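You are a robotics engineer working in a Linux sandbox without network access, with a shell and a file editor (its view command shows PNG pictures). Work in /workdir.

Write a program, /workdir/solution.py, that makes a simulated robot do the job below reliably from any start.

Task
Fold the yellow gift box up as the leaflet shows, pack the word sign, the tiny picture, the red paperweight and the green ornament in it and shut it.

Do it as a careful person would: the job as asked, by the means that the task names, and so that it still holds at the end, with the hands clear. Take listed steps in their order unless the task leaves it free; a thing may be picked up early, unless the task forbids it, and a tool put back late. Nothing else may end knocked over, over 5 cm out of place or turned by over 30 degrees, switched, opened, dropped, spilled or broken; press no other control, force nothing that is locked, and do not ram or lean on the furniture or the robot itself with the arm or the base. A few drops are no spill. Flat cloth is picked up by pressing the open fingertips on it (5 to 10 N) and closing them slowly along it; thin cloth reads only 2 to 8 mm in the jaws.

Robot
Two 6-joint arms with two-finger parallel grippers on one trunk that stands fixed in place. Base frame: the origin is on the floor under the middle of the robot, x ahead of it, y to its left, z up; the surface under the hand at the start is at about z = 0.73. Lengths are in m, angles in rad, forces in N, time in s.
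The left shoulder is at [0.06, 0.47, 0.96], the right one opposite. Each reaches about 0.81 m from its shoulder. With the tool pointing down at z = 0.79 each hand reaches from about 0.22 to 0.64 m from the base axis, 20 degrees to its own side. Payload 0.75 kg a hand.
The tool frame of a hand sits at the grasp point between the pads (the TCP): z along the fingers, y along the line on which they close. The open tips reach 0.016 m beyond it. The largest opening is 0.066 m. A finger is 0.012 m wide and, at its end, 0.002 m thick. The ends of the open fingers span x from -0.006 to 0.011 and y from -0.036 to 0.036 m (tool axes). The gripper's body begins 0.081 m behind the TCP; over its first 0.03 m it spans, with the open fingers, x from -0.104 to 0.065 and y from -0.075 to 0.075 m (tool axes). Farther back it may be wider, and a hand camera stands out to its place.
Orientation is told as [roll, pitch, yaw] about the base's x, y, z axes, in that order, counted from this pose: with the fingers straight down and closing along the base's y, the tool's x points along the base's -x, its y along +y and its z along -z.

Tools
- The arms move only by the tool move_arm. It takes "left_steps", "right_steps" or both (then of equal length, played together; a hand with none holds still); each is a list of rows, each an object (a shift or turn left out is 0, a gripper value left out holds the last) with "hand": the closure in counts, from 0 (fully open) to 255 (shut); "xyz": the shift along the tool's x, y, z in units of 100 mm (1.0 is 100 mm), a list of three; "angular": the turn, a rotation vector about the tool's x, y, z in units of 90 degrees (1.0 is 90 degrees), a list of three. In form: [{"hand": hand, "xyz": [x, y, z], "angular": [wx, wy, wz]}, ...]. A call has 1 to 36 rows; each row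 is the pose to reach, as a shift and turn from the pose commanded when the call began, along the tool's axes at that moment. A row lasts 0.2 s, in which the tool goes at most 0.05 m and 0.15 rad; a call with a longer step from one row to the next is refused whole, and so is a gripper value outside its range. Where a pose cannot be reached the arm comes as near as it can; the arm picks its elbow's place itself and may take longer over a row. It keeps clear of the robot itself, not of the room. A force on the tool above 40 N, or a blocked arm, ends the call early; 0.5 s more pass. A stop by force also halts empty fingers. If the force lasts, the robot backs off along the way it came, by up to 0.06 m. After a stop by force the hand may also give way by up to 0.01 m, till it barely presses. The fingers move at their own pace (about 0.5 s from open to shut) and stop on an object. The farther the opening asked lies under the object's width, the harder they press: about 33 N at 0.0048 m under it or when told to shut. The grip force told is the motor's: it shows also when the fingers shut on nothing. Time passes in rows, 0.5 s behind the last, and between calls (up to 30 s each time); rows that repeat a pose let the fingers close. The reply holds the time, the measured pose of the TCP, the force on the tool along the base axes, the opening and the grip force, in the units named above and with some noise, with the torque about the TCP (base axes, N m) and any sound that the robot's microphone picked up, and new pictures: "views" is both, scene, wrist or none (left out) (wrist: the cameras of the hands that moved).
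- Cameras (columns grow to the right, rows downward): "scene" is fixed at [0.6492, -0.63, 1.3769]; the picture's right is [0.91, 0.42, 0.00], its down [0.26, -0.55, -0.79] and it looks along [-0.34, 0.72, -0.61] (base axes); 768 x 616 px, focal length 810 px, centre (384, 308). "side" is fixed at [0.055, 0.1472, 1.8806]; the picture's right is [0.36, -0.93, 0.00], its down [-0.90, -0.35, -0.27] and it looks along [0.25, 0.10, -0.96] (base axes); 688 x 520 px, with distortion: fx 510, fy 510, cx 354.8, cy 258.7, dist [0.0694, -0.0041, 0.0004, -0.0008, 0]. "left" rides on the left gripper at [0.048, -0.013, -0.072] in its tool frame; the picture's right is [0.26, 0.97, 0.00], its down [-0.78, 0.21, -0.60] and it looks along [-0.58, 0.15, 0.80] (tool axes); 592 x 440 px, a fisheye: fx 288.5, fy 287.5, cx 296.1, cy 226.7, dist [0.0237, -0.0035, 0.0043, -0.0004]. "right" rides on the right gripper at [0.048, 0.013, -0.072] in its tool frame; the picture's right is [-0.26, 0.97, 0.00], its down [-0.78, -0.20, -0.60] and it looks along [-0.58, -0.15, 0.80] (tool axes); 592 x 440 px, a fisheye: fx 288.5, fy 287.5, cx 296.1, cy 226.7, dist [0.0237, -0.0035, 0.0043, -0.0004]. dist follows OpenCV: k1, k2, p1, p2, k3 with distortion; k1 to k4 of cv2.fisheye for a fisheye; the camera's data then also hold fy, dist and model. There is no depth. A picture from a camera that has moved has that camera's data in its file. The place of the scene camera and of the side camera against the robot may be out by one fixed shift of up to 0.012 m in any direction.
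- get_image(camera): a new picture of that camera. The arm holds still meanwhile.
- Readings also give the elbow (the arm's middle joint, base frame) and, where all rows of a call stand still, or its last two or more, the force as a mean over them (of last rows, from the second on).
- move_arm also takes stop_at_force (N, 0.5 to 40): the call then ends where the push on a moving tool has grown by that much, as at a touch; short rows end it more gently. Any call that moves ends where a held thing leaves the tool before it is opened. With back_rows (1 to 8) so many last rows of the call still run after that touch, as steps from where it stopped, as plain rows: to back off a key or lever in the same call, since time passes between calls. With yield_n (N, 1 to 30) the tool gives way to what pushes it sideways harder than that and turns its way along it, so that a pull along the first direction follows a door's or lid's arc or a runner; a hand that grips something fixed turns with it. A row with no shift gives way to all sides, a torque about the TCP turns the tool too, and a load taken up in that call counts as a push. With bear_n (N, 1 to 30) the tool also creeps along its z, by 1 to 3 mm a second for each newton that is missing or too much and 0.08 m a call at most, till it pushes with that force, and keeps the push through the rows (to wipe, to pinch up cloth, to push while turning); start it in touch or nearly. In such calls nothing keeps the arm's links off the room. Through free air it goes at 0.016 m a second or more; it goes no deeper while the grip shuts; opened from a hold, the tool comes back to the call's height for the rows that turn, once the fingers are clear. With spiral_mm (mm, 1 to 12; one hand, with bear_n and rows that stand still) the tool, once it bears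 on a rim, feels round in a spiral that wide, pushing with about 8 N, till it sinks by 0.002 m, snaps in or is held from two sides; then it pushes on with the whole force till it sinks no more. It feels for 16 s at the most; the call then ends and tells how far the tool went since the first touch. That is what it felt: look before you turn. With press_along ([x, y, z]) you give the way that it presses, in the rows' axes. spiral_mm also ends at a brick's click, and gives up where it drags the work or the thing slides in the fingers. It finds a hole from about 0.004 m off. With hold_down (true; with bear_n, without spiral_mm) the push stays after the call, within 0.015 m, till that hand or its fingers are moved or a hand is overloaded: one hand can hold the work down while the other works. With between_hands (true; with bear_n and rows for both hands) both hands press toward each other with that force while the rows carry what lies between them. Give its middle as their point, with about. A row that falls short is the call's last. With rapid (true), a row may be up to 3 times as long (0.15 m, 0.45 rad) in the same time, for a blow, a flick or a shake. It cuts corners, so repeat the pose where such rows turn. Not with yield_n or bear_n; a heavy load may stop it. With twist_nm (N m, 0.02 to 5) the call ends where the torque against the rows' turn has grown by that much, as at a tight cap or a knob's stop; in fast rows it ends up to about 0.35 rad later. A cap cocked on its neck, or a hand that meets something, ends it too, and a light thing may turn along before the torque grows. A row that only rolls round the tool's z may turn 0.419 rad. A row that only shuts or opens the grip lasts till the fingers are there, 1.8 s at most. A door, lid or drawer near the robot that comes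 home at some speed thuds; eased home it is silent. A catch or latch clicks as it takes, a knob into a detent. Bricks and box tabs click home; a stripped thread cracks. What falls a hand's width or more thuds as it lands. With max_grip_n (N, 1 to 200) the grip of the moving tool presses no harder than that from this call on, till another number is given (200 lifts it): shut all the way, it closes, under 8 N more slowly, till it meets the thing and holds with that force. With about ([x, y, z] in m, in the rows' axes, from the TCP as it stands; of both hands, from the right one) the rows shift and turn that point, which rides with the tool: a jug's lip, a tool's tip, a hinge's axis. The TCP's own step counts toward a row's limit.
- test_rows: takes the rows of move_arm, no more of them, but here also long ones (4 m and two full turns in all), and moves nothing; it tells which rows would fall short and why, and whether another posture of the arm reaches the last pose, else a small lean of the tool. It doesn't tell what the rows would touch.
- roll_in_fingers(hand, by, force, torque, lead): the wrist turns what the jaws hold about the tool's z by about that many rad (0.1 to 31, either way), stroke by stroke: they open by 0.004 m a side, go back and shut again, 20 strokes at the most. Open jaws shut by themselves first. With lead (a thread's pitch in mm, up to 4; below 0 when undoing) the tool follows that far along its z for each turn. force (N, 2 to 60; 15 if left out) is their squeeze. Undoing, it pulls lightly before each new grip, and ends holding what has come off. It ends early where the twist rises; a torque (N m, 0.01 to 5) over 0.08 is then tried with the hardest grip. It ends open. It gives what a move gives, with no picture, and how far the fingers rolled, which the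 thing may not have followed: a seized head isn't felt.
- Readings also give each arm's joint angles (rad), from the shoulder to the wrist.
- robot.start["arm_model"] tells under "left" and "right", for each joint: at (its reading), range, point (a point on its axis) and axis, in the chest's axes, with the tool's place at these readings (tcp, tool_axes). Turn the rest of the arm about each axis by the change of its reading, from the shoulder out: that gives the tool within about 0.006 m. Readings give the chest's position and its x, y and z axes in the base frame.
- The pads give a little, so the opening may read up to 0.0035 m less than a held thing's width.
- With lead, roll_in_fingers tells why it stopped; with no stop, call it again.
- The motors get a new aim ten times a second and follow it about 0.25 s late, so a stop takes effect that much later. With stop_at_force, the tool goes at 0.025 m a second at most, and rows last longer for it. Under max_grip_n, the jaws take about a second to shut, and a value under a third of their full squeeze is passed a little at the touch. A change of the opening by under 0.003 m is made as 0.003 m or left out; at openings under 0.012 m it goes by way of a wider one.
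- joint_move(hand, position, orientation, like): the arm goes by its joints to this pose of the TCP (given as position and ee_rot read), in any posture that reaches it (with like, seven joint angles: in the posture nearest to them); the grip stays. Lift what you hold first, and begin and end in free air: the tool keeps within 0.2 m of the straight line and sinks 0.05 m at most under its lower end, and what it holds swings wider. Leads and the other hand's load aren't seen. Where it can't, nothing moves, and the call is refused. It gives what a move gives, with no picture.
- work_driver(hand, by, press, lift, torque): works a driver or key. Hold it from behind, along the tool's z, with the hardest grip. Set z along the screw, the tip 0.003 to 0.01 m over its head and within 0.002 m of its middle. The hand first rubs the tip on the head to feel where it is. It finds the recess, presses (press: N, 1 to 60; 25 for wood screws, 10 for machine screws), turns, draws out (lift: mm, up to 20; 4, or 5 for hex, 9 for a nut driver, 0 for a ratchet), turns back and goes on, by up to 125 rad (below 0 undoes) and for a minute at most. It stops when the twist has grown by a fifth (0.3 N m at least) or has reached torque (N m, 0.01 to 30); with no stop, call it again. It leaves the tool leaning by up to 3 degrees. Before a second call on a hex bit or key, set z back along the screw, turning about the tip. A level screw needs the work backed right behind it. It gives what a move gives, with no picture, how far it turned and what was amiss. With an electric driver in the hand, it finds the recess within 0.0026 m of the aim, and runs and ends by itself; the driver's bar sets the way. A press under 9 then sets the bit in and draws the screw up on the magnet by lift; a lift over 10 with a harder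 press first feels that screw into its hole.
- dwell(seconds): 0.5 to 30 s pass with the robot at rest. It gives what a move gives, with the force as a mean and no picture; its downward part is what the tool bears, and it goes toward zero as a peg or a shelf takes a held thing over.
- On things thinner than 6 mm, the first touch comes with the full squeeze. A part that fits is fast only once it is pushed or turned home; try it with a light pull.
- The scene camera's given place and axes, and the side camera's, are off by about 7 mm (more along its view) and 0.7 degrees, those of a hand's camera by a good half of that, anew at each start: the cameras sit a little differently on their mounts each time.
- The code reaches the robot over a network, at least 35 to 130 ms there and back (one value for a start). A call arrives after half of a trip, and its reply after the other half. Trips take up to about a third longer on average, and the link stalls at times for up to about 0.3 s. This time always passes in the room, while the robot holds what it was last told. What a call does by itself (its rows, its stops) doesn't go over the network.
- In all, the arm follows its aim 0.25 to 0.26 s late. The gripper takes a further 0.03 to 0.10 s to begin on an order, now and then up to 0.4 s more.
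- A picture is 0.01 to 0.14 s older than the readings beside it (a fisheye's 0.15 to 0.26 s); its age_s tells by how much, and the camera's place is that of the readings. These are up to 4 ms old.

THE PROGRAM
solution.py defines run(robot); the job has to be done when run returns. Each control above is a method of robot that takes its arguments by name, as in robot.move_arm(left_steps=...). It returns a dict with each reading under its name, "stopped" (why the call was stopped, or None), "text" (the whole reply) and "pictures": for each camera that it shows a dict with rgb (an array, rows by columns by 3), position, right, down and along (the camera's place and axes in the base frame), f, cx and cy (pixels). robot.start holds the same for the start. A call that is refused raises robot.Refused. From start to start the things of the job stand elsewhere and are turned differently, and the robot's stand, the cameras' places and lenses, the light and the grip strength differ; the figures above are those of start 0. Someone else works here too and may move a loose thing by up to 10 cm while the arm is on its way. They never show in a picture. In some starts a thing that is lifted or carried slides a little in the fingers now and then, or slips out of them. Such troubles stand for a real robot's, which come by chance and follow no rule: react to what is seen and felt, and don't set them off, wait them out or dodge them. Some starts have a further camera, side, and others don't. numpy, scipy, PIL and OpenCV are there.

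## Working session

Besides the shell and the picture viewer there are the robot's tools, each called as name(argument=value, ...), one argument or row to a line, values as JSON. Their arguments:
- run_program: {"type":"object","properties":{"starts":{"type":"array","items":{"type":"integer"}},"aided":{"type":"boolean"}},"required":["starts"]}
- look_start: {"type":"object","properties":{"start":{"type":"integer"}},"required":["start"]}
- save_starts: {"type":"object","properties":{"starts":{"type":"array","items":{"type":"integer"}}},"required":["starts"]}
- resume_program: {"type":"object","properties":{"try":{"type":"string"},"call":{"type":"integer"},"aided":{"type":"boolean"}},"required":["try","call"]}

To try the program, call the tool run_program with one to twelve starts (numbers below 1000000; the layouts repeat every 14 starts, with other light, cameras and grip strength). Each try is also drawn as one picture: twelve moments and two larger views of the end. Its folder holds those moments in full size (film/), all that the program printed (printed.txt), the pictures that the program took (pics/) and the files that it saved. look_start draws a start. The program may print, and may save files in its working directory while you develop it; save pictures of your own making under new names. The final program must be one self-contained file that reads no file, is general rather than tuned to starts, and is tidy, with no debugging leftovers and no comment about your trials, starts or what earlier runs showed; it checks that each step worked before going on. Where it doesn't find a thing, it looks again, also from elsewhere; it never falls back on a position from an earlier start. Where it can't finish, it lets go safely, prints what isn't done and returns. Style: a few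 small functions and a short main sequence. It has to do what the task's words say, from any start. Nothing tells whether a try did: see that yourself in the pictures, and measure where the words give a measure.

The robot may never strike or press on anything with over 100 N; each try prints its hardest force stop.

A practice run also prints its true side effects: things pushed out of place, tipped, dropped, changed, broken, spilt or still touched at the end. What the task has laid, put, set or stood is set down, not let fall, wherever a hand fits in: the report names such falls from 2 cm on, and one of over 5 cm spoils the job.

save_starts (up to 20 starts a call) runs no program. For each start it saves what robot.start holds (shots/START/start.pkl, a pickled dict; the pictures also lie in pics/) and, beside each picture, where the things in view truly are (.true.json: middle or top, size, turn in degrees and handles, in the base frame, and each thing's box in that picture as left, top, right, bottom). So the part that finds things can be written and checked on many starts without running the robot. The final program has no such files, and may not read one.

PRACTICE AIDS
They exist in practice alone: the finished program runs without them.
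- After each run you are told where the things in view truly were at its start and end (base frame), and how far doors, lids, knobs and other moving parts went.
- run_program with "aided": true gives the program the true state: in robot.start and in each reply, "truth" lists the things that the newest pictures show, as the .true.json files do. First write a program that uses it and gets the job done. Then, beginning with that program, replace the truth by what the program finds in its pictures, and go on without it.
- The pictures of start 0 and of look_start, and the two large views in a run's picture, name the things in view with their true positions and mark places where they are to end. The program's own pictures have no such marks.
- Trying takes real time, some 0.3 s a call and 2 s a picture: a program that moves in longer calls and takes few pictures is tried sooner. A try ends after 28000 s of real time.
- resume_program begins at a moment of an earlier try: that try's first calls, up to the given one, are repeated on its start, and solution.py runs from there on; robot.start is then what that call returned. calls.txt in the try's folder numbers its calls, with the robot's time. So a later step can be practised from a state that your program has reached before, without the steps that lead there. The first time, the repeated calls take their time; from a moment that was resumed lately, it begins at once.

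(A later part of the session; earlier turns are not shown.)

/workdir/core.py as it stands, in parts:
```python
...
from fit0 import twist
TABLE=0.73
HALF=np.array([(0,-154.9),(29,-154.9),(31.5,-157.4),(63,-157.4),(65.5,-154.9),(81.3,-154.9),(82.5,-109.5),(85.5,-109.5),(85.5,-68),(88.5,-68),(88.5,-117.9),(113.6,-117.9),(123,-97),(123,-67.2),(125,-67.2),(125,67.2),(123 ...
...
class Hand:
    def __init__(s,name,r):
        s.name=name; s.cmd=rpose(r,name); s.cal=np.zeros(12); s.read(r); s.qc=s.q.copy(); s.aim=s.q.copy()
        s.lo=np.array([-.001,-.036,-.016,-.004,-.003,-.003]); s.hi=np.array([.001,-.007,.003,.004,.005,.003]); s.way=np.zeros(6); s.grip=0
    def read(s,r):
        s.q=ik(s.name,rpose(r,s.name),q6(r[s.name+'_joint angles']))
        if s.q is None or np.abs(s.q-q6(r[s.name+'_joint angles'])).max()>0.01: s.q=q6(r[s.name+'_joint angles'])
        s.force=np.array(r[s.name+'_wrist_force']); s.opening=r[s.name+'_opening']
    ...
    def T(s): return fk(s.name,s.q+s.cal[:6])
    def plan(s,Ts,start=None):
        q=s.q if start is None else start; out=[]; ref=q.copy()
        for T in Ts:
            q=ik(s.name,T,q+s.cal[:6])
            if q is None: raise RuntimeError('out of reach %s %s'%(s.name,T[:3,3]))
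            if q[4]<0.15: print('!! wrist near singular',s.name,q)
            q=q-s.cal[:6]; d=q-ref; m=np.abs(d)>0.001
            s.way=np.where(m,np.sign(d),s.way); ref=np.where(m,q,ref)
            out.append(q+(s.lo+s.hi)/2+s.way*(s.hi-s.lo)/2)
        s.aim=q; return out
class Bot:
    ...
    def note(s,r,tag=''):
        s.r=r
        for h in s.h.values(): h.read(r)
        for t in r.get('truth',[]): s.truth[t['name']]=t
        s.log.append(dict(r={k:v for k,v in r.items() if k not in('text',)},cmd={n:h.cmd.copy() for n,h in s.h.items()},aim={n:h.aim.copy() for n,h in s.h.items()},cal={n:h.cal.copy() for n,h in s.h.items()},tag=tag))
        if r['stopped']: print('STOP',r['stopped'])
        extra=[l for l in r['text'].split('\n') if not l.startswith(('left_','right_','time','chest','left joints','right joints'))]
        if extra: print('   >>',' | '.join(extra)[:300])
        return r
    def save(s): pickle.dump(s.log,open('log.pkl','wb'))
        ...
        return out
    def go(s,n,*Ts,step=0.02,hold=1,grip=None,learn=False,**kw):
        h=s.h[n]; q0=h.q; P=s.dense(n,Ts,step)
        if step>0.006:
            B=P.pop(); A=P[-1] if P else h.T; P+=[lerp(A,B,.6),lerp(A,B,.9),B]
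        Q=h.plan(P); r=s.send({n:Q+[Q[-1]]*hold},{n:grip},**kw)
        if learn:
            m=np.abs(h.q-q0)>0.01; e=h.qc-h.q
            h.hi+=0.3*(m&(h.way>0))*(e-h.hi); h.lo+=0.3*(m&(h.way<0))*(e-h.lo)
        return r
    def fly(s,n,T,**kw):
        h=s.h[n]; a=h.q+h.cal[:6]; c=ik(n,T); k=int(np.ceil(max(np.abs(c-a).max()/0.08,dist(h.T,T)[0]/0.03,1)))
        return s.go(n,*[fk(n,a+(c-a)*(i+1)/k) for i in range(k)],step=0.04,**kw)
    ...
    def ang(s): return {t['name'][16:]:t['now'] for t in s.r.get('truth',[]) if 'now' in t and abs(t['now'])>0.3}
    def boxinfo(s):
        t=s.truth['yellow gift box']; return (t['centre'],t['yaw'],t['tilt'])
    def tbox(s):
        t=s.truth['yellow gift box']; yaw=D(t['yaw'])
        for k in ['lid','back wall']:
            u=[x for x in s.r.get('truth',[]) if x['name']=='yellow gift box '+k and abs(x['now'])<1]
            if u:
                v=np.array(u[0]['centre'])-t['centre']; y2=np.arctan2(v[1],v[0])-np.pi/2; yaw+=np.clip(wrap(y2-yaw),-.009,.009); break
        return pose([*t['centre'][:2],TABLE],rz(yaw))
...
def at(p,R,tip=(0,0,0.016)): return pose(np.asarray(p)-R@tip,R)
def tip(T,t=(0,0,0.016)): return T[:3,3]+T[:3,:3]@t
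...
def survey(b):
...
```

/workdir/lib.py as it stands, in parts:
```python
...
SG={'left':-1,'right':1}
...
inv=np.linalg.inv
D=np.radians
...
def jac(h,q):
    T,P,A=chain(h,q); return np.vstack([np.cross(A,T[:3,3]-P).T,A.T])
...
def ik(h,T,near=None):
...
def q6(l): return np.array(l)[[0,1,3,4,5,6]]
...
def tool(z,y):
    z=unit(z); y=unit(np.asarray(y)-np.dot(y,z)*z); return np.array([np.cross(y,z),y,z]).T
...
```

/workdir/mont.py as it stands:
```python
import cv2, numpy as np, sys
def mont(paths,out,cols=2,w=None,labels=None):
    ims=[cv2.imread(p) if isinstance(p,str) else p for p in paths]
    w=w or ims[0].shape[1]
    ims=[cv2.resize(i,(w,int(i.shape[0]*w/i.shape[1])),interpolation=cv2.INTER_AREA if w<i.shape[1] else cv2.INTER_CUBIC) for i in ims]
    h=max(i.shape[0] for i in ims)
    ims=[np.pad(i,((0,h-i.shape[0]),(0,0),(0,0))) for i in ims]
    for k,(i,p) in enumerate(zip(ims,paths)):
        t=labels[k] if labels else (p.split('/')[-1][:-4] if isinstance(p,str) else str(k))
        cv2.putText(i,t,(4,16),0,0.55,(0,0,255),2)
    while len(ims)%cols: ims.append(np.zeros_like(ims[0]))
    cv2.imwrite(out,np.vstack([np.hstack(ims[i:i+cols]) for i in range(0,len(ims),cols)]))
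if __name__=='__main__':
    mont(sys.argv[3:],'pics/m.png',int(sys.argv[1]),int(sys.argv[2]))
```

```bash
cd /workdir; cat >> core.py <<'E'
def restore(b,run):
    L=pickle.load(open('/workdir/runs/%s/log.pkl'%run,'rb')); k=min(range(len(L)),key=lambda i:abs(L[i]['r']['time']-b.r['time'])); l=L[k]
    print('restore',k,l['r']['time'],b.r['time'])
    for n,h in b.h.items():
        h.cmd=l['cmd'][n]; h.cal=L[-1]['cal'][n]; h.aim=l['aim'][n]; h.qc=ik(n,h.cmd,h.q); h.way=np.sign(h.qc-h.aim-(h.lo+h.hi)/2)
    for x in L[:k+1]:
        for t in x['r'].get('truth',[]): b.truth[t['name']]=t
    b.log=[dict(x,r={a:v for a,v in x['r'].items() if a!='pictures'}) for x in L[:k+1]]
def frames(b):
    B=b.tbox(); return B,(lambda x,y,z:(B@[x/1e3,y/1e3,z/1e3,1])[:3]),(lambda *v:B[:3,:3]@v)
def inbox(B,p): return ((inv(B)@np.r_[p,1])[:3]*1000).round(1)
E
cat runs/005_start5/calls.txt | sed -n 18,26p
cat > solution.py <<'E'
import sys; sys.path.insert(0,'/workdir')
from core import *
def run(robot):
    b=Bot(robot); restore(b,'005_start5')
    B,W,V=frames(b); B[:2,3]=[0.3296,-0.022]; L=b.h['left']
    for td in (15,30,50):
        t=D(td); Rl=tool(V(np.sin(t),0,-np.cos(t)),V(-1,0,0)); TP=(0,0.033,0.016); A=lambda x,z:at(W(x,0,z),Rl,TP)
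        b.fly('left',A(-135,50),grip=0)
        b.go('left',A(-133,8)); b.go('left',A(-133,0),step=.002); print('tilt',td,inbox(B,tip(L.T,TP)),L.force)
        for x,z in [(-126,-1),(-122,-1),(-121,1),(-121,3),(-121,5),(-120,8),(-116,12)]:
            b.go('left',A(x,z),step=.001,views='wrist'); print(x,z,inbox(B,tip(L.T,TP)),L.force,b.ang(),b.boxinfo()[0])
        if b.ang().get('left side',0)>5: break
    b.save()
E
```

```text
18 73.5 s move_arm
19 74.8 s move_arm
20 75.9 s move_arm
21 77.1 s move_arm
22 78.5 s move_arm
23 83.7 s move_arm
24 85.4 s move_arm
25 86.8 s move_arm
26 88.0 s move_arm
```

resume_program(
  try="runs/005_start5",
  call=22,
  aided=true,
)

```text
start 5: the program ran to its end; ended at 138 s after 30 calls; force stops 0; side effects: gift box is still touched; picture: runs/006_start5/film.png
truly, at the start (base frame, m): yellow gift box middle [0.329, -0.023, 0.731], turned -89.0 degrees; word sign middle [0.449, -0.223, 0.75], turned -79.0 degrees; yellow gift box inside top [0.331, -0.023, 0.733], turned -89.0 degrees; tiny picture middle [0.452, -0.325, 0.748], turned -93.0 degrees; red paperweight middle [0.349, -0.226, 0.751], turned -71.0 degrees; green ornament middle [0.357, -0.321, 0.75], turned -105.0 degrees; yellow gift box back wall middle [0.419, -0.021, 0.731], turned to -0.0 degrees (shut 90.0, open 0.0); yellow gift box left side middle [0.326, 0.082, 0.731], turned to 0.0 degrees (shut 90.0, open 0.0); yellow gift box left back ear middle [0.416, 0.084, 0.731], turned to 0.0 degrees (shut 90.0, open 0.0); yellow gift box front wall middle [0.239, -0.026, 0.731], turned to -0.0 degrees (shut 90.0, open 0.0); yellow gift box left front ear middle [0.235, 0.079, 0.731], turned to 0.0 degrees (shut 90.0, open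 0.0); yellow gift box right side middle [0.332, -0.128, 0.731], turned to 0.0 degrees (shut 90.0, open 0.0); yellow gift box wall top middle [0.216, -0.026, 0.731], turned to -0.0 degrees (shut 90.0, open 0.0); yellow gift box right back ear middle [0.421, -0.126, 0.731], turned to 0.0 degrees (shut 90.0, open 0.0); yellow gift box lid middle [0.504, -0.019, 0.731], turned to -0.0 degrees (shut 90.0, open 0.0); yellow gift box inner wall middle [0.193, -0.027, 0.731], turned to -0.0 degrees (shut 90.0, open 0.0)
truly, at the end (base frame, m): yellow gift box middle [0.33, -0.022, 0.731], turned -89.0 degrees; word sign middle [0.449, -0.223, 0.75], turned -79.0 degrees; yellow gift box inside top [0.331, -0.022, 0.733], turned -89.0 degrees; tiny picture middle [0.452, -0.325, 0.748], turned -93.0 degrees; red paperweight middle [0.349, -0.226, 0.751], turned -71.0 degrees; green ornament middle [0.357, -0.321, 0.75], turned -105.0 degrees; yellow gift box left side middle [0.327, 0.083, 0.732], turned to 0.9 degrees (shut 90.0, open 0.0); yellow gift box right side middle [0.332, -0.127, 0.731], turned to 0.0 degrees (shut 90.0, open 0.0); yellow gift box back wall middle [0.42, -0.02, 0.731], turned to 0.0 degrees (shut 90.0, open 0.0); yellow gift box front wall middle [0.239, -0.024, 0.731], turned to 0.0 degrees (shut 90.0, open 0.0); yellow gift box left back ear middle [0.417, 0.085, 0.732], turned to 0.0 degrees (shut 90.0, open 0.0); yellow gift box left front ear middle [0.236, 0.081, 0.732], turned to 0.0 degrees (shut 90.0, open 0.0); yellow gift box right back ear middle [0.422, -0.125, 0.732], turned to 0.0 degrees (shut 90.0, open 0.0); yellow gift box right front ear middle [0.241, -0.129, 0.732], turned to 0.0 degrees (shut 90.0, open 0.0); yellow gift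 box wall top middle [0.217, -0.025, 0.732], turned to -0.0 degrees (shut 90.0, open 0.0); yellow gift box inner wall middle [0.194, -0.025, 0.732], turned to -0.0 degrees (shut 90.0, open 0.0)
truly, parts that move: yellow gift box back wall turns from 90 (shut) to 0 (open) degrees: -0 at the start, -0 to -0 on the way, 0 at the end; yellow gift box left side turns from 90 (shut) to 0 (open) degrees: 0 at the start, 0 to 2.3 on the way, 0.9 at the end; yellow gift box left back ear turns from 90 (shut) to 0 (open) degrees: 0 at the start, 0 to 0 on the way, 0 at the end; yellow gift box front wall turns from 90 (shut) to 0 (open) degrees: -0 at the start, -0 to -0 on the way, 0 at the end; yellow gift box left front ear turns from 90 (shut) to 0 (open) degrees: 0 at the start, 0 to 0 on the way, 0 at the end; yellow gift box right side turns from 90 (shut) to 0 (open) degrees: 0 at the start, 0 to 0 on the way, 0 at the end; yellow gift box wall top turns from 90 (shut) to 0 (open) degrees: -0 at the start, -0 to -0 on the way, -0 at the end; yellow gift box right back ear turns from 90 (shut) to 0 (open) degrees: 0 at the start, 0 to 0 on the way, 0 at the end
restore 22 78.5 78.5
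tilt 15 [-131.8   -0.1    1.1] [-4.2  6.5  4.3]
-126 -1 [-125.9    1.2    0.7] [-5.9  7.9  3.7] {} [0.33, -0.022, 0.731]
-122 -1 [-123.6    3.3    0.9] [-4.8  7.2  7. ] {} [0.33, -0.022, 0.731]
-121 1 [-123.4    3.3    0.9] [-3.1  7.3  4. ] {} [0.33, -0.022, 0.731]
-121 3 [-120.3   -0.3    5.3] [-0.5  0.  -6.1] {'left side': 1.3} [0.33, -0.022, 0.731]
-121 5 [-121.2   -1.1    5.4] [ 6.6 -9.1 -5.9] {'left side': 1.3} [0.33, -0.022, 0.731]
-120 8 [-120.1    0.8    9.2] [-1.4  0.3 -6.5] {'left side': 1.3} [0.33, -0.022, 0.731]
-116 12 [-116.     0.7   13.4] [-1.2  1.2 -5.5] {'left side': 1.3} [0.33, -0.022, 0.731]
tilt 30 [-133.     0.1    1.3] [ 0.4 -0.9  5.8]
-126 -1 [-126.8    1.6    1.5] [-6.5  8.5  6.3] {'left side': 1.3} [0.33, -0.022, 0.731]
-122 -1 [-123.3    2.9    1.4] [-7.5 11.2  9.6] {'left side': 1.2} [0.33, -0.022, 0.731]
-121 1 [-123.3    2.8    1.4] [-6.   9.1  3.7] {'left side': 1.2} [0.33, -0.022, 0.731]
-121 3 [-123.4    2.8    2.1] [ 1.3  1.7 -8.6] {'left side': 2.3} [0.33, -0.022, 0.731]
-121 5 [-121.5   -0.6    5.3] [ 6.  -6.1 -7.7] {'left side': 1.4} [0.33, -0.022, 0.731]
-120 8 [-118.7    0.7   11. ] [-1.   0.9 -6.3] {'left side': 1.4} [0.33, -0.022, 0.731]
-116 12 [-115.6    0.7   12.7] [-5.4  6.6  4.4] {'left side': 1.4} [0.33, -0.022, 0.731]
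tilt 50 [-130.1    2.3    3.6] [-4.4  4.   5.1]
-126 -1 [-126.     3.4    1.8] [-8.   9.7 11.1] {'left side': 1.3} [0.33, -0.022, 0.731]
-122 -1 [-125.     4.     1.9] [-8.9 13.4 14.3] {'left side': 1.3} [0.33, -0.022, 0.731]
-121 1 [-123.2    5.2    1.8] [-4.2  7.   5.7] {'left side': 1.1} [0.33, -0.022, 0.731]
-121 3 [-122.1    1.8    5.5] [ 5.9 -3.3 -7.7] {'left side': 1.1} [0.33, -0.022, 0.731]
-121 5 [-122.    -1.     5.3] [ 1.  -0.9  1.7] {'left side': 1.0} [0.33, -0.022, 0.731]
-120 8 [-119.6    1.5   10.3] [-1.   1.9 -6.7] {'left side': 0.9} [0.33, -0.022, 0.731]
-116 12 [-115.3    2.6   14.4] [-0.5  0.9 -5.6] {'left side': 0.9} [0.33, -0.022, 0.731]
```

```bash
cd /workdir; ls runs/006_start5/pics/*.png | xargs -n1 basename | tr '\n' ' '; python3 -c "
import cv2,glob
from mont import mont
f=sorted(glob.glob('runs/006_start5/pics/*_left.png')); f=[x for x in f if '000_' not in x]
mont([cv2.imread(f[i])[130:290,310:470] for i in (0,1,3,7,8,10,11,15)],'pics/m.png',4,440)"
```

```text
038_left.png 040_left.png 041_left.png 042_left.png 044_left.png 045_left.png 046_left.png 051_left.png 053_left.png 054_left.png 055_left.png 056_left.png 058_left.png 059_left.png 064_left.png 065_left.png 067_left.png 068_left.png 069_left.png 070_left.png 072_left.png 
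```

View /workdir/pics/m.png

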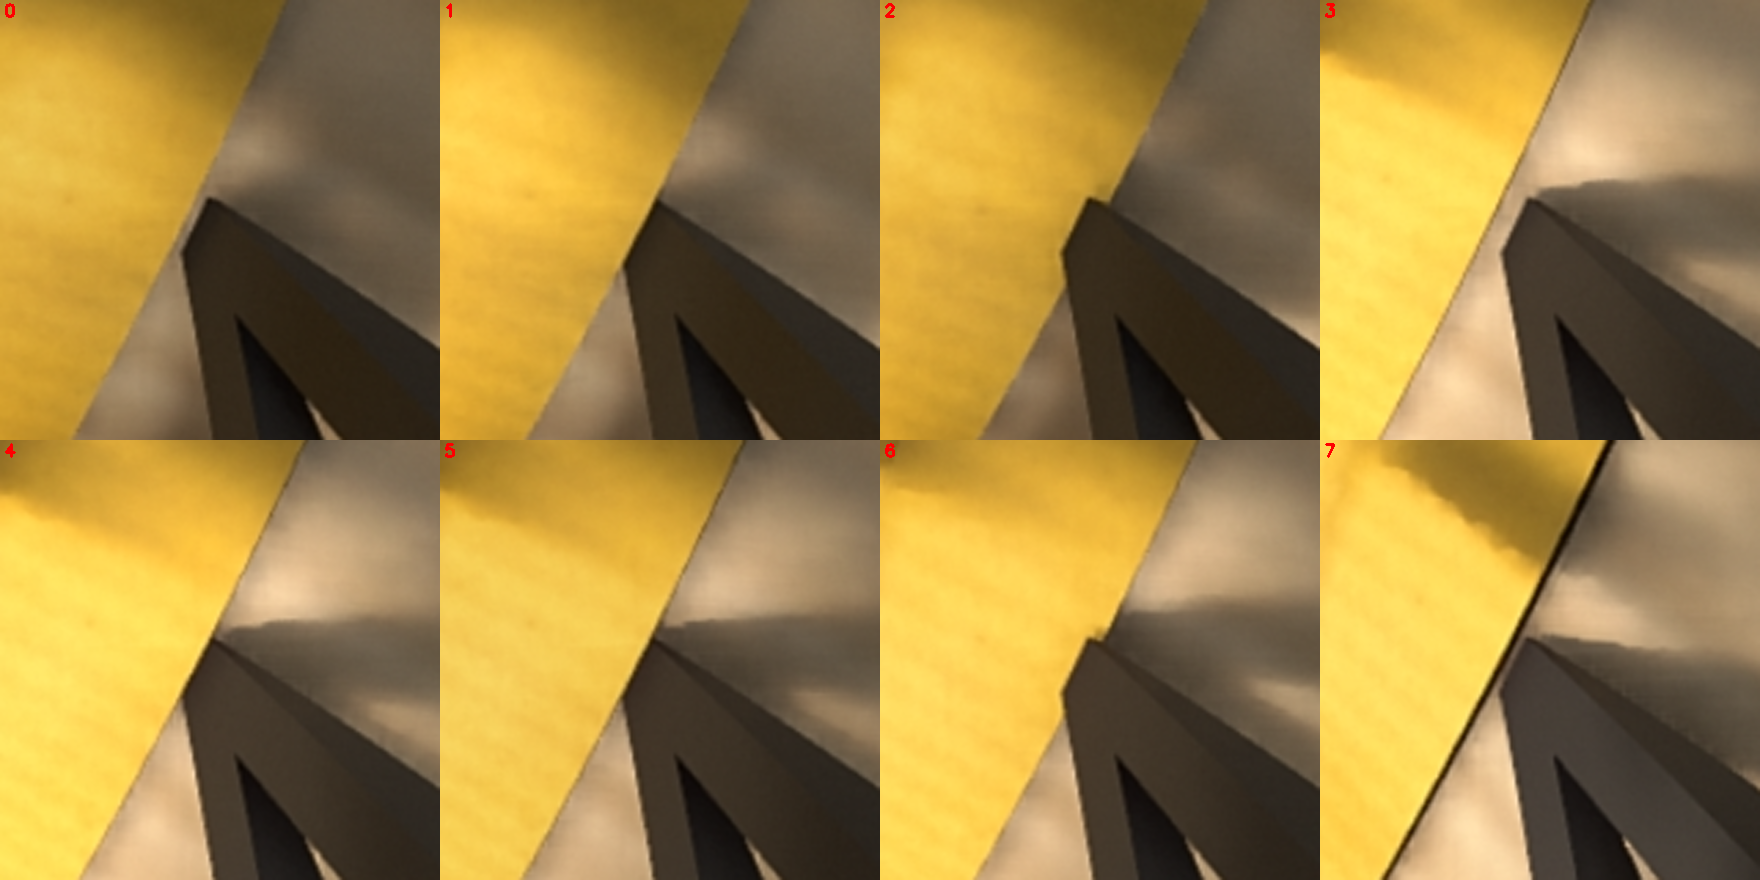

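```bash
cd /workdir
cat > solution.py <<'E'
import sys; sys.path.insert(0,'/workdir')
from core import *
def run(robot):
    b=Bot(robot); restore(b,'005_start5')
    B,W,V=frames(b); B[:2,3]=[0.3296,-0.022]; L=b.h['left']
    b.go('right',at(W(28,0,-10),tool(V(-.45,0,-1),V(-1,0,0))),step=.003); print(b.h['right'].force)
    for td,push,st in ((15,9,.002),(5,9,.002),(25,9,.002),(15,5,.006)):
        t=D(td); Rl=tool(V(np.sin(t),0,-np.cos(t)),V(-1,0,0)); TP=(0,0.033,0.016); A=lambda x,z:at(W(x,0,z),Rl,TP)
        b.fly('left',A(-135,30),grip=0)
        b.go('left',A(-133,8)); b.go('left',A(-133,-2),step=.002); print('tilt',td,inbox(B,tip(L.T,TP)),L.force)
        for x,z in [(-125+push,-3),(-125+push,1),(-125+push,4),(-124+push,10)]:
            b.go('left',A(x,z),step=st,views='wrist'); print(x,z,inbox(B,tip(L.T,TP)),L.force,b.ang(),b.boxinfo()[0])
        if b.ang().get('left side',0)>8: break
    b.save()
E
```

```text
(no output)
```

resume_program(
  try="runs/005_start5",
  call=22,
  aided=true,
)

```text
start 5: the program ran to its end; ended at 136 s after 29 calls; force stops 1, the hardest at 40 N; side effects: gift box is still touched; picture: runs/007_start5/film.png
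truly, at the start (base frame, m): yellow gift box middle [0.329, -0.023, 0.731], turned -89.0 degrees; word sign middle [0.449, -0.223, 0.75], turned -79.0 degrees; yellow gift box inside top [0.331, -0.023, 0.733], turned -89.0 degrees; tiny picture middle [0.452, -0.325, 0.748], turned -93.0 degrees; red paperweight middle [0.349, -0.226, 0.751], turned -71.0 degrees; green ornament middle [0.357, -0.321, 0.75], turned -105.0 degrees; yellow gift box back wall middle [0.419, -0.021, 0.731], turned to -0.0 degrees (shut 90.0, open 0.0); yellow gift box left side middle [0.326, 0.082, 0.731], turned to 0.0 degrees (shut 90.0, open 0.0); yellow gift box left back ear middle [0.416, 0.084, 0.731], turned to 0.0 degrees (shut 90.0, open 0.0); yellow gift box front wall middle [0.239, -0.026, 0.731], turned to -0.0 degrees (shut 90.0, open 0.0); yellow gift box left front ear middle [0.235, 0.079, 0.731], turned to 0.0 degrees (shut 90.0, open 0.0); yellow gift box right side middle [0.332, -0.128, 0.731], turned to 0.0 degrees (shut 90.0, open 0.0); yellow gift box wall top middle [0.216, -0.026, 0.731], turned to -0.0 degrees (shut 90.0, open 0.0); yellow gift box right back ear middle [0.421, -0.126, 0.731], turned to 0.0 degrees (shut 90.0, open 0.0); yellow gift box lid middle [0.504, -0.019, 0.731], turned to -0.0 degrees (shut 90.0, open 0.0); yellow gift box inner wall middle [0.193, -0.027, 0.731], turned to -0.0 degrees (shut 90.0, open 0.0)
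truly, at the end (base frame, m): yellow gift box middle [0.343, -0.024, 0.732], turned -92.0 degrees; word sign middle [0.449, -0.223, 0.75], turned -79.0 degrees; yellow gift box inside top [0.344, -0.024, 0.733], turned -92.0 degrees; tiny picture middle [0.452, -0.325, 0.748], turned -93.0 degrees; red paperweight middle [0.349, -0.226, 0.751], turned -71.0 degrees; yellow gift box left side middle [0.347, 0.081, 0.731], turned to -0.0 degrees (shut 90.0, open 0.0); yellow gift box right side middle [0.338, -0.129, 0.732], turned to 0.1 degrees (shut 90.0, open 0.0); yellow gift box left front ear middle [0.255, 0.084, 0.732], turned to 0.0 degrees (shut 90.0, open 0.0); yellow gift box back wall middle [0.433, -0.028, 0.732], turned to -0.0 degrees (shut 90.0, open 0.0); yellow gift box front wall middle [0.252, -0.021, 0.732], turned to 0.0 degrees (shut 90.0, open 0.0); yellow gift box left back ear middle [0.436, 0.077, 0.732], turned to 0.1 degrees (shut 90.0, open 0.0); yellow gift box wall top middle [0.229, -0.02, 0.732], turned to -0.0 degrees (shut 90.0, open 0.0); yellow gift box right back ear middle [0.428, -0.132, 0.732], turned to 0.1 degrees (shut 90.0, open 0.0); yellow gift box right front ear middle [0.247, -0.125, 0.732], turned to 0.0 degrees (shut 90.0, open 0.0); yellow gift box inner wall middle [0.207, -0.019, 0.732], turned to 0.0 degrees (shut 90.0, open 0.0); yellow gift box lid middle [0.518, -0.031, 0.731], turned to 0.0 degrees (shut 90.0, open 0.0)
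truly, parts that move: yellow gift box back wall turns from 90 (shut) to 0 (open) degrees: -0 at the start, -0 to 0.1 on the way, -0 at the end; yellow gift box left side turns from 90 (shut) to 0 (open) degrees: 0 at the start, 0 to 3.5 on the way, -0 at the end; yellow gift box left back ear turns from 90 (shut) to 0 (open) degrees: 0 at the start, 0 to 0.1 on the way, 0.1 at the end; yellow gift box front wall turns from 90 (shut) to 0 (open) degrees: -0 at the start, -0 to 0.1 on the way, 0 at the end; yellow gift box left front ear turns from 90 (shut) to 0 (open) degrees: 0 at the start, 0 to 0 on the way, 0 at the end; yellow gift box right side turns from 90 (shut) to 0 (open) degrees: 0 at the start, 0 to 0.1 on the way, 0.1 at the end; yellow gift box wall top turns from 90 (shut) to 0 (open) degrees: -0 at the start, -0 to -0 on the way, -0 at the end; yellow gift box right back ear turns from 90 (shut) to 0 (open) degrees: 0 at the start, 0 to 0.1 on the way, 0.1 at the end
restore 22 78.5 78.5
[ -7.  -11.7  17. ]
tilt 15 [-130.3    1.6    1. ] [-3.9  6.5  6.6]
-116 -3 [-129.6    2.4    0.7] [-15.3  25.5  23.6] {} [0.334, -0.015, 0.731]
-116 1 [-129.4    2.5    0.7] [-9.4 20.5 15.4] {} [0.334, -0.016, 0.731]
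-116 4 [-129.4    2.7    0.7] [-8.2 18.5  9.3] {} [0.335, -0.016, 0.731]
-115 10 [-128.6    4.9    2.3] [-0.6  7.7 -8. ] {'left side': 2.7} [0.336, -0.016, 0.731]
tilt 5 [-130.8   -0.5    0.6] [-6.3  8.9  7.7]
-116 -3 [-129.3    0.5    0.1] [-15.5  27.3  21.9] {} [0.336, -0.016, 0.731]
-116 1 [-129.1    0.5    0.1] [-10.7  20.3  15.2] {'left side': 0.5} [0.336, -0.016, 0.731]
-116 4 [-128.6    3.4    1. ] [-4.7 13.3 -4.1] {'left side': 1.3} [0.338, -0.017, 0.731]
-115 10 [-128.3    4.6    2.5] [-0.5  6.6 -7.6] {'left side': 3.5} [0.339, -0.017, 0.731]
tilt 25 [-133.4    1.2    1.2] [ 0.2  2.7 11.6]
STOP stopped in row 11 (left hand): the force on the tool passed its limit at 40 N (the readings are from after the stop); the commanded pose is now the measured one
   >> stops so far: 1, the hardest at 40 N | stopped in row 11 (left hand): the force on the tool passed its limit at 40 N (the readings are from after the stop); the commanded pose is now the measured one
-116 -3 [-128.9    2.     1. ] [-1.   1.1  6.7] {'left side': 0.8} [0.339, -0.017, 0.731]
   >> stops so far: 1, the hardest at 40 N
-116 1 [-112.6    5.1    7.1] [-4.9  4.5  1.6] {'left side': 0.5} [0.344, -0.025, 0.731]
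   >> stops so far: 1, the hardest at 40 N
-116 4 [-113.3    2.     6.6] [ 1.9 -2.5 -0.9] {'left side': 0.5} [0.344, -0.025, 0.731]
   >> stops so far: 1, the hardest at 40 N
-115 10 [-111.8    2.8   18.4] [ 6.2 -7.4 -7.8] {'left side': 0.5} [0.344, -0.025, 0.731]
   >> stops so far: 1, the hardest at 40 N
   >> stops so far: 1, the hardest at 40 N
   >> stops so far: 1, the hardest at 40 N
tilt 15 [-128.8    3.     5.7] [ 0.8 -1.6  2.9]
   >> stops so far: 1, the hardest at 40 N
-120 -3 [-116.3    5.1    4.9] [-5.4  7.7  2.9] {'left side': 0.5} [0.343, -0.025, 0.731]
   >> stops so far: 1, the hardest at 40 N
-120 1 [-119.2    2.5    3.6] [ 3.2 -3.2 -1.5] {} [0.343, -0.024, 0.732]
   >> stops so far: 1, the hardest at 40 N
-120 4 [-119.1    0.7    4.8] [-1.6  2.4 -4.3] {} [0.343, -0.024, 0.732]
   >> stops so far: 1, the hardest at 40 N
-119 10 [-115.7    1.5   18.5] [ 6.  -7.  -7.2] {} [0.343, -0.024, 0.732]
```

```bash
cd /workdir; sed -i "s/'left joints','right joints')/'left joints','right joints','stops so far')/" core.py; cat > an3.py <<'E'
from lib import *
from scipy.optimize import least_squares
Dt=[]
for run in ['003_start5','005_start5','006_start5','007_start5']:
    L=pickle.load(open(f'runs/{run}/log.pkl','rb'))
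    for l in L[3:]:
        for h in SG:
            qm=q6(l['r'][h+'_joint angles']); qc=ik(h,l['cmd'][h],qm)
            if np.abs(qc-qm).max()<0.1 and not l['r']['stopped']: Dt.append((h,qm,qc-qm,np.array(l['r'][h+'_wrist_force']),np.array(l['r'][h+'_moment']),jac(h,qm)))
print(len(Dt))
for mode in ['force3','arm3','full']:
  for lam in ([0.1,0.3,1,3,10] if mode=='full' else [0]):
    def sol(J,tau):
        if mode=='force3': return np.linalg.pinv(J[:3].T)@tau
        if mode=='arm3': return np.linalg.solve(J[:3,:3].T,tau[:3])
        Jw=J.T*np.r_[1,1,1,[1/lam]*3]; return np.linalg.solve(Jw.T@Jw+0.03**2*np.eye(6),Jw.T@tau)[:3]
    def res(x): return np.concatenate([F+sol(J,x[:6]*100*(e-np.r_[0,x[6],x[7],0,x[8],0])) for h,q,e,F,M,J in Dt[::2]])
    s=least_squares(res,[1,2,2,.2,.4,.1,-.02,-.007,0],loss='soft_l1',max_nfev=15); print(mode,lam,s.x,np.median(np.abs(s.fun)))
L=pickle.load(open(f'runs/007_start5/log.pkl','rb'))
for l in L[23:37]:
    h='left'; qm=q6(l['r'][h+'_joint angles']); qc=ik(h,l['cmd'][h],qm); print(((qc-qm)*1000).round(),l['r'][h+'_wrist_force'],l['r'][h+'_moment'],(jac(h,qm)[:3].T@l['r'][h+'_wrist_force']).round(2))
E
python3 an3.py
```

```text
476
force3 0 [ 0.4682  1.4232  2.6981  0.3367  1.2734  0.1    -0.018  -0.0032 -0.0075] 1.1194720231794464
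arm3 0 [ 0.4811  1.246   1.985   3.7809 -0.3475  0.1    -0.014  -0.0046  0.    ] 1.0643220034460736
full 0.1 [ 0.7034  1.2456  1.5008 -0.1348 -0.119  -0.052  -0.0127 -0.0033 -0.0011] 0.938015723950898
full 0.3 [ 0.7034  1.2451  1.5015 -0.1355 -0.117  -0.0519 -0.0126 -0.0033 -0.0008] 0.9387534061726126
full 1 [ 0.6982  1.2634  1.4837 -0.0999 -0.1577 -0.0644 -0.0128 -0.0033 -0.0065] 0.9191909249977082
full 3 [ 0.8298  1.275   1.5346  0.0431  0.0284 -0.1313 -0.0127 -0.0032  0.0055] 0.9247314767745113
full 10 [ 0.7063  1.3368  1.8049  0.1548  0.0317 -0.1946 -0.0126 -0.0035  0.0203] 0.9285062980342784
[ -3. -13.  -5.  -2.   1.  -1.] [0.2, -1.1, -0.7] [-0.01, 0.02, -0.01] [ 0.27  0.23  0.01  0.17 -0.14 -0.  ]
[  0.  -6. -13.   8.  -2.  -1.] [-5.4, 7.0, 3.0] [0.18, 0.05, -0.13] [ 0.22  0.16  2.76 -0.1   1.6  -0.  ]
[ -0.  -3. -16.  -2.   5.   4.] [-3.8, 4.3, 4.3] [0.19, 0.09, -0.09] [ 0.34 -0.89  1.27  0.01  0.96 -0.  ]
[ -0.  -4. -12.   1.  -0.   0.] [-3.9, 6.5, 6.6] [0.19, 0.04, -0.04] [-0.21 -1.55  1.5  -0.11  1.17  0.  ]
[ 24.  10. -35.   1. -16. -11.] [-15.3, 25.5, 23.6] [0.94, 0.07, 0.27] [-0.87 -5.05  6.35 -0.5   4.85  0.  ]
[ 24.  -1. -28.   9. -27. -13.] [-9.4, 20.5, 15.4] [0.9, 0.26, 0.03] [-1.83 -2.73  5.25 -0.69  3.61  0.  ]
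[ 23.  -9. -27.  10. -20.  -7.] [-8.2, 18.5, 9.3] [0.57, 0.11, 0.01] [-1.76 -0.31  5.79 -0.72  3.36  0.  ]
[ 24. -49. -24.  13. -11.  -1.] [-0.6, 7.7, -8.0] [0.21, -0.01, 0.0] [-1.85  5.15  4.62 -0.71  1.37  0.  ]
[  3. -37. -14.  -1.   5.   3.] [0.0, -0.2, -6.5] [-0.21, -0.09, 0.03] [ 0.05  3.04  1.54  0.    0.06 -0.  ]
[ -1.  -7. -16.   1.   1.  -7.] [-5.9, 7.7, 4.0] [0.2, 0.06, -0.02] [ 0.27  0.09  2.92  0.05  1.87 -0.  ]
[ -3.  -5. -13.   2.  -2.  -3.] [-6.3, 8.9, 7.7] [0.18, 0.01, 0.0] [ 0.11 -1.34  2.58  0.01  2.05 -0.  ]
[ 16.   4. -29.   6. -27. -19.] [-15.5, 27.3, 21.9] [0.79, 0.08, 0.25] [-1.2  -3.78  7.32 -0.39  6.08 -0.  ]
[ 17.  -5. -27.  10. -31. -16.] [-10.7, 20.3, 15.2] [0.82, 0.05, 0.11] [-1.22 -2.4   5.5  -0.4   4.44 -0.  ]
[ 19. -41. -23.  13. -21.  -2.] [-4.7, 13.3, -4.1] [0.13, 0.07, 0.03] [-1.74  4.87  6.36 -0.56  2.75  0.  ]
```

```bash
cd /workdir; python3 - <<'E'
s=open('core.py').read()
s=s.replace("    def plan(s,Ts,start=None):\n        q=s.q if start is None else start; out=[]; ref=q.copy()\n        for T in Ts:",
"    def plan(s,Ts,push=None,point=(0,0,0.016)):\n        q=s.q; out=[]; ref=q.copy(); F1=np.zeros(3) if push is None else np.asarray(push,float); F0=s.push; s.push=F1\n        for i,T in enumerate(Ts):")
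s=s.replace("            out.append(q+(s.lo+s.hi)/2+s.way*(s.hi-s.lo)/2)",
"""            F=F0+(F1-F0)*min(1,(i+1)/min(3,len(Ts))); e=jac(s.name,q).T@np.r_[F,np.cross(T[:3,:3]@point,F)]/KP
            if np.abs(q-s.q).max()<0.008 and np.linalg.norm(F1)>np.linalg.norm(F0): s.way=np.clip(e/((s.hi-s.lo)/2),-1,1)
            out.append(q+e+(s.lo+s.hi)/2+s.way*(s.hi-s.lo)/2)""")
s=s.replace("s.grip=0\n","s.grip=0; s.push=np.zeros(3)\n")
s=s.replace("TABLE=0.73","TABLE=0.73; KP=np.array([75,165,200,60,150,30.])")
s=s.replace("grip=None,learn=False,**kw):","grip=None,learn=False,push=None,point=(0,0,0.016),**kw):").replace("Q=h.plan(P);","Q=h.plan(P,push,point);")
s=s.replace("Ts,step)\n        if step>0.006:","Ts,step)\n        if push is not None and len(P)<3: P+=[P[-1]]*(3-len(P))\n        if step>0.006:")
s+='''
def hold(b,n,p,R,F=15,TP=(0,0,0.016),grip=255):
    h=b.h[n]; b.fly(n,at(p+[0,0,.04],R,TP),grip=grip); b.go(n,at(p+[0,0,.008],R,TP)); b.go(n,at(p+[0,0,-.001],R,TP),step=.003)
    b.go(n,h.T,push=(0,0,-F),point=TP,step=.003); print('hold',((tip(h.T,TP)-p)*1000).round(1),h.force)
'''
open('core.py','w').write(s)
E
cat > solution.py <<'E'
import sys; sys.path.insert(0,'/workdir')
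from core import *
def run(robot):
    b=Bot(robot); restore(b,'005_start5')
    B,W,V=frames(b); L=b.h['left']
    hold(b,'right',W(30,0,2),tool(V(-.45,0,-1),V(-1,0,0)))
    t=D(15); Rl=tool(V(np.sin(t),0,-np.cos(t)),V(-1,0,0)); TP=(0,0.033,0.016); A=lambda x,z:at(W(x,0,z),Rl,TP)
    rep=lambda *a:print(*a,inbox(B,tip(L.T,TP)),L.force,b.ang(),b.boxinfo()[0])
    b.fly('left',A(-135,30),grip=0,views='wrist'); B,W,V=frames(b)
    b.go('left',A(-133,8)); b.go('left',A(-133,0),A(-124,0),step=.002); rep()
    b.go('left',L.T,push=V(8,0,-1),point=TP,step=.003,views='wrist'); rep('push')
    x0,_,z0=inbox(B,tip(L.T,TP)); r=-85.5-x0
    for a in (5,10,15,25):
        a=D(a); b.go('left',A(-85.5-r*np.cos(a),z0+r*np.sin(a)),push=V(8*np.cos(a),0,2-8*np.sin(a)),point=TP,step=.001,views='wrist'); rep(np.degrees(a))
    b.go('left',A(-135,15),step=.003,views='wrist'); rep('back')
    if b.ang().get('left side',0)>5:
        t=D(50); Rl=tool(V(np.sin(t),0,-np.cos(t)),V(-1,0,0))
        b.go('left',A(-135,15)); b.go('left',A(-130,3),step=.003)
        for x,z in [(-118,3),(-112,10),(-130,10),(-105,20),(-130,20),(-87,25),(-120,25),(-75,25),(-110,25),(-65,20),(-110,20)]:
            b.go('left',A(x,z),step=.004,views='wrist'); rep(x,z)
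    b.save()
E
```

```text
(no output)
```

resume_program(
  try="runs/005_start5",
  call=14,
  aided=true,
)

```text
start 5: the program ran to its end; ended at 96 s after 13 calls; force stops 0; side effects: gift box is still touched; picture: runs/008_start5/film.png
truly, at the start (base frame, m): yellow gift box middle [0.329, -0.023, 0.731], turned -89.0 degrees; word sign middle [0.449, -0.223, 0.75], turned -79.0 degrees; yellow gift box inside top [0.331, -0.023, 0.733], turned -89.0 degrees; tiny picture middle [0.452, -0.325, 0.748], turned -93.0 degrees; red paperweight middle [0.349, -0.226, 0.751], turned -71.0 degrees; green ornament middle [0.357, -0.321, 0.75], turned -105.0 degrees; yellow gift box back wall middle [0.419, -0.021, 0.731], turned to -0.0 degrees (shut 90.0, open 0.0); yellow gift box left side middle [0.326, 0.082, 0.731], turned to 0.0 degrees (shut 90.0, open 0.0); yellow gift box left back ear middle [0.416, 0.084, 0.731], turned to 0.0 degrees (shut 90.0, open 0.0); yellow gift box front wall middle [0.239, -0.026, 0.731], turned to -0.0 degrees (shut 90.0, open 0.0); yellow gift box left front ear middle [0.235, 0.079, 0.731], turned to 0.0 degrees (shut 90.0, open 0.0); yellow gift box right side middle [0.332, -0.128, 0.731], turned to 0.0 degrees (shut 90.0, open 0.0); yellow gift box wall top middle [0.216, -0.026, 0.731], turned to -0.0 degrees (shut 90.0, open 0.0); yellow gift box right back ear middle [0.421, -0.126, 0.731], turned to 0.0 degrees (shut 90.0, open 0.0); yellow gift box lid middle [0.504, -0.019, 0.731], turned to -0.0 degrees (shut 90.0, open 0.0); yellow gift box inner wall middle [0.193, -0.027, 0.731], turned to -0.0 degrees (shut 90.0, open 0.0)
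truly, at the end (base frame, m): yellow gift box middle [0.329, -0.025, 0.731], turned -89.0 degrees; word sign middle [0.449, -0.223, 0.75], turned -79.0 degrees; yellow gift box inside top [0.33, -0.025, 0.733], turned -89.0 degrees; tiny picture middle [0.452, -0.325, 0.748], turned -93.0 degrees; red paperweight middle [0.349, -0.226, 0.751], turned -71.0 degrees; green ornament middle [0.357, -0.321, 0.75], turned -105.0 degrees; yellow gift box left side middle [0.326, 0.081, 0.732], turned to 0.3 degrees (shut 90.0, open 0.0); yellow gift box right side middle [0.331, -0.13, 0.731], turned to 0.1 degrees (shut 90.0, open 0.0); yellow gift box back wall middle [0.419, -0.023, 0.731], turned to 0.1 degrees (shut 90.0, open 0.0); yellow gift box left back ear middle [0.416, 0.082, 0.732], turned to 0.0 degrees (shut 90.0, open 0.0); yellow gift box left front ear middle [0.235, 0.078, 0.732], turned to -0.0 degrees (shut 90.0, open 0.0); yellow gift box front wall middle [0.238, -0.027, 0.731], turned to 0.0 degrees (shut 90.0, open 0.0); yellow gift box right back ear middle [0.421, -0.127, 0.732], turned to 0.1 degrees (shut 90.0, open 0.0); yellow gift box right front ear middle [0.24, -0.132, 0.732], turned to 0.0 degrees (shut 90.0, open 0.0); yellow gift box wall top middle [0.216, -0.027, 0.732], turned to -0.0 degrees (shut 90.0, open 0.0); yellow gift box inner wall middle [0.193, -0.028, 0.732], turned to -0.0 degrees (shut 90.0, open 0.0)
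truly, parts that move: yellow gift box back wall turns from 90 (shut) to 0 (open) degrees: -0 at the start, -0 to 0.1 on the way, 0.1 at the end; yellow gift box left side turns from 90 (shut) to 0 (open) degrees: 0 at the start, 0 to 7 on the way, 0.3 at the end; yellow gift box left back ear turns from 90 (shut) to 0 (open) degrees: 0 at the start, 0 to 0 on the way, 0 at the end; yellow gift box front wall turns from 90 (shut) to 0 (open) degrees: -0 at the start, -0 to -0 on the way, 0 at the end; yellow gift box left front ear turns from 90 (shut) to 0 (open) degrees: 0 at the start, 0 to 0 on the way, -0 at the end; yellow gift box right side turns from 90 (shut) to 0 (open) degrees: 0 at the start, 0 to 0.1 on the way, 0.1 at the end; yellow gift box wall top turns from 90 (shut) to 0 (open) degrees: -0 at the start, -0 to -0 on the way, -0 at the end; yellow gift box right back ear turns from 90 (shut) to 0 (open) degrees: 0 at the start, 0 to 0.1 on the way, 0.1 at the end
restore 14 65.2 65.2
hold [ 1.1  1.1 -0.4] [ 3.3  5.7 21.9]
[-124.5    0.8    1.2] [-5.3  7.1  2.8] {} [0.329, -0.024, 0.731]
push [-122.8    1.6    1.2] [-0.3  7.6 -4.6] {'left side': 0.5} [0.329, -0.024, 0.731]
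5.0 [-122.2    1.8    5.7] [  0.9   7.9 -11. ] {'left side': 7.0} [0.329, -0.024, 0.731]
10.0 [-109.1   -9.    15.6] [ 1.6 -4.3 -5.7] {} [0.329, -0.025, 0.731]
14.999999999999998 [-110.9   -8.8   16.6] [-1.1  1.4  3. ] {} [0.329, -0.025, 0.731]
25.0 [-105.7   -7.2   20.5] [-2.9  4.   0.1] {} [0.329, -0.025, 0.731]
back [-134.6   -0.7   15.9] [ 4.7 -6.5 -5.8] {} [0.329, -0.025, 0.731]
```

```bash
cd /workdir
cat > solution.py <<'E'
import sys; sys.path.insert(0,'/workdir')
from core import *
def run(robot):
    b=Bot(robot); restore(b,'005_start5')
    B,W,V=frames(b); L=b.h['left']
    hold(b,'right',W(20,0,2),tool(V(-.45,0,-1),V(-1,0,0)),F=20)
    for td,N in ((15,14),(5,14),(15,20),(5,20)):
        t=D(td); Rl=tool(V(np.sin(t),0,-np.cos(t)),V(-1,0,0)); TP=(0,0.033,0.016); A=lambda x,z:at(W(x,0,z),Rl,TP)
        rep=lambda *a:print(*a,inbox(B,tip(L.T,TP)),L.force,b.ang(),b.boxinfo()[0])
        b.go('left',A(-135,40),grip=0,views='wrist'); B,W,V=frames(b)
        b.go('left',A(-133,8)); b.go('left',A(-133,0),A(-124,0),step=.002,push=(0,0,-3),point=TP); rep('tilt',td,N)
        b.go('left',L.T,push=V(N,0,-6),point=TP,step=.003,views='wrist'); rep('push')
        x0,_,z0=inbox(B,tip(L.T,TP)); r=-85.5-x0
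        for a in (3,6,10,15,22,30):
            a=D(a); b.go('left',A(-85.5-r*np.cos(a),z0+r*np.sin(a)),push=V(N*np.cos(a),0,-N*np.sin(a)),point=TP,step=.001,views='wrist'); rep(np.degrees(a).round())
            if a>0.1 and b.ang().get('left side',0)<2: break
        b.go('left',A(-135,25),step=.003,views='wrist'); rep('back')
        if b.ang().get('left side',0)>5: break
    if b.ang().get('left side',0)>5:
        t=D(50); Rl=tool(V(np.sin(t),0,-np.cos(t)),V(-1,0,0))
        b.go('left',A(-135,15)); b.go('left',A(-130,3),step=.003)
        for x,z in [(-118,3),(-105,20),(-130,20),(-87,25),(-120,25),(-75,25),(-110,25),(-65,20),(-110,20)]:
            b.go('left',A(x,z),step=.004,views='wrist'); rep(x,z)
    b.save()
E
```

```text
(no output)
```

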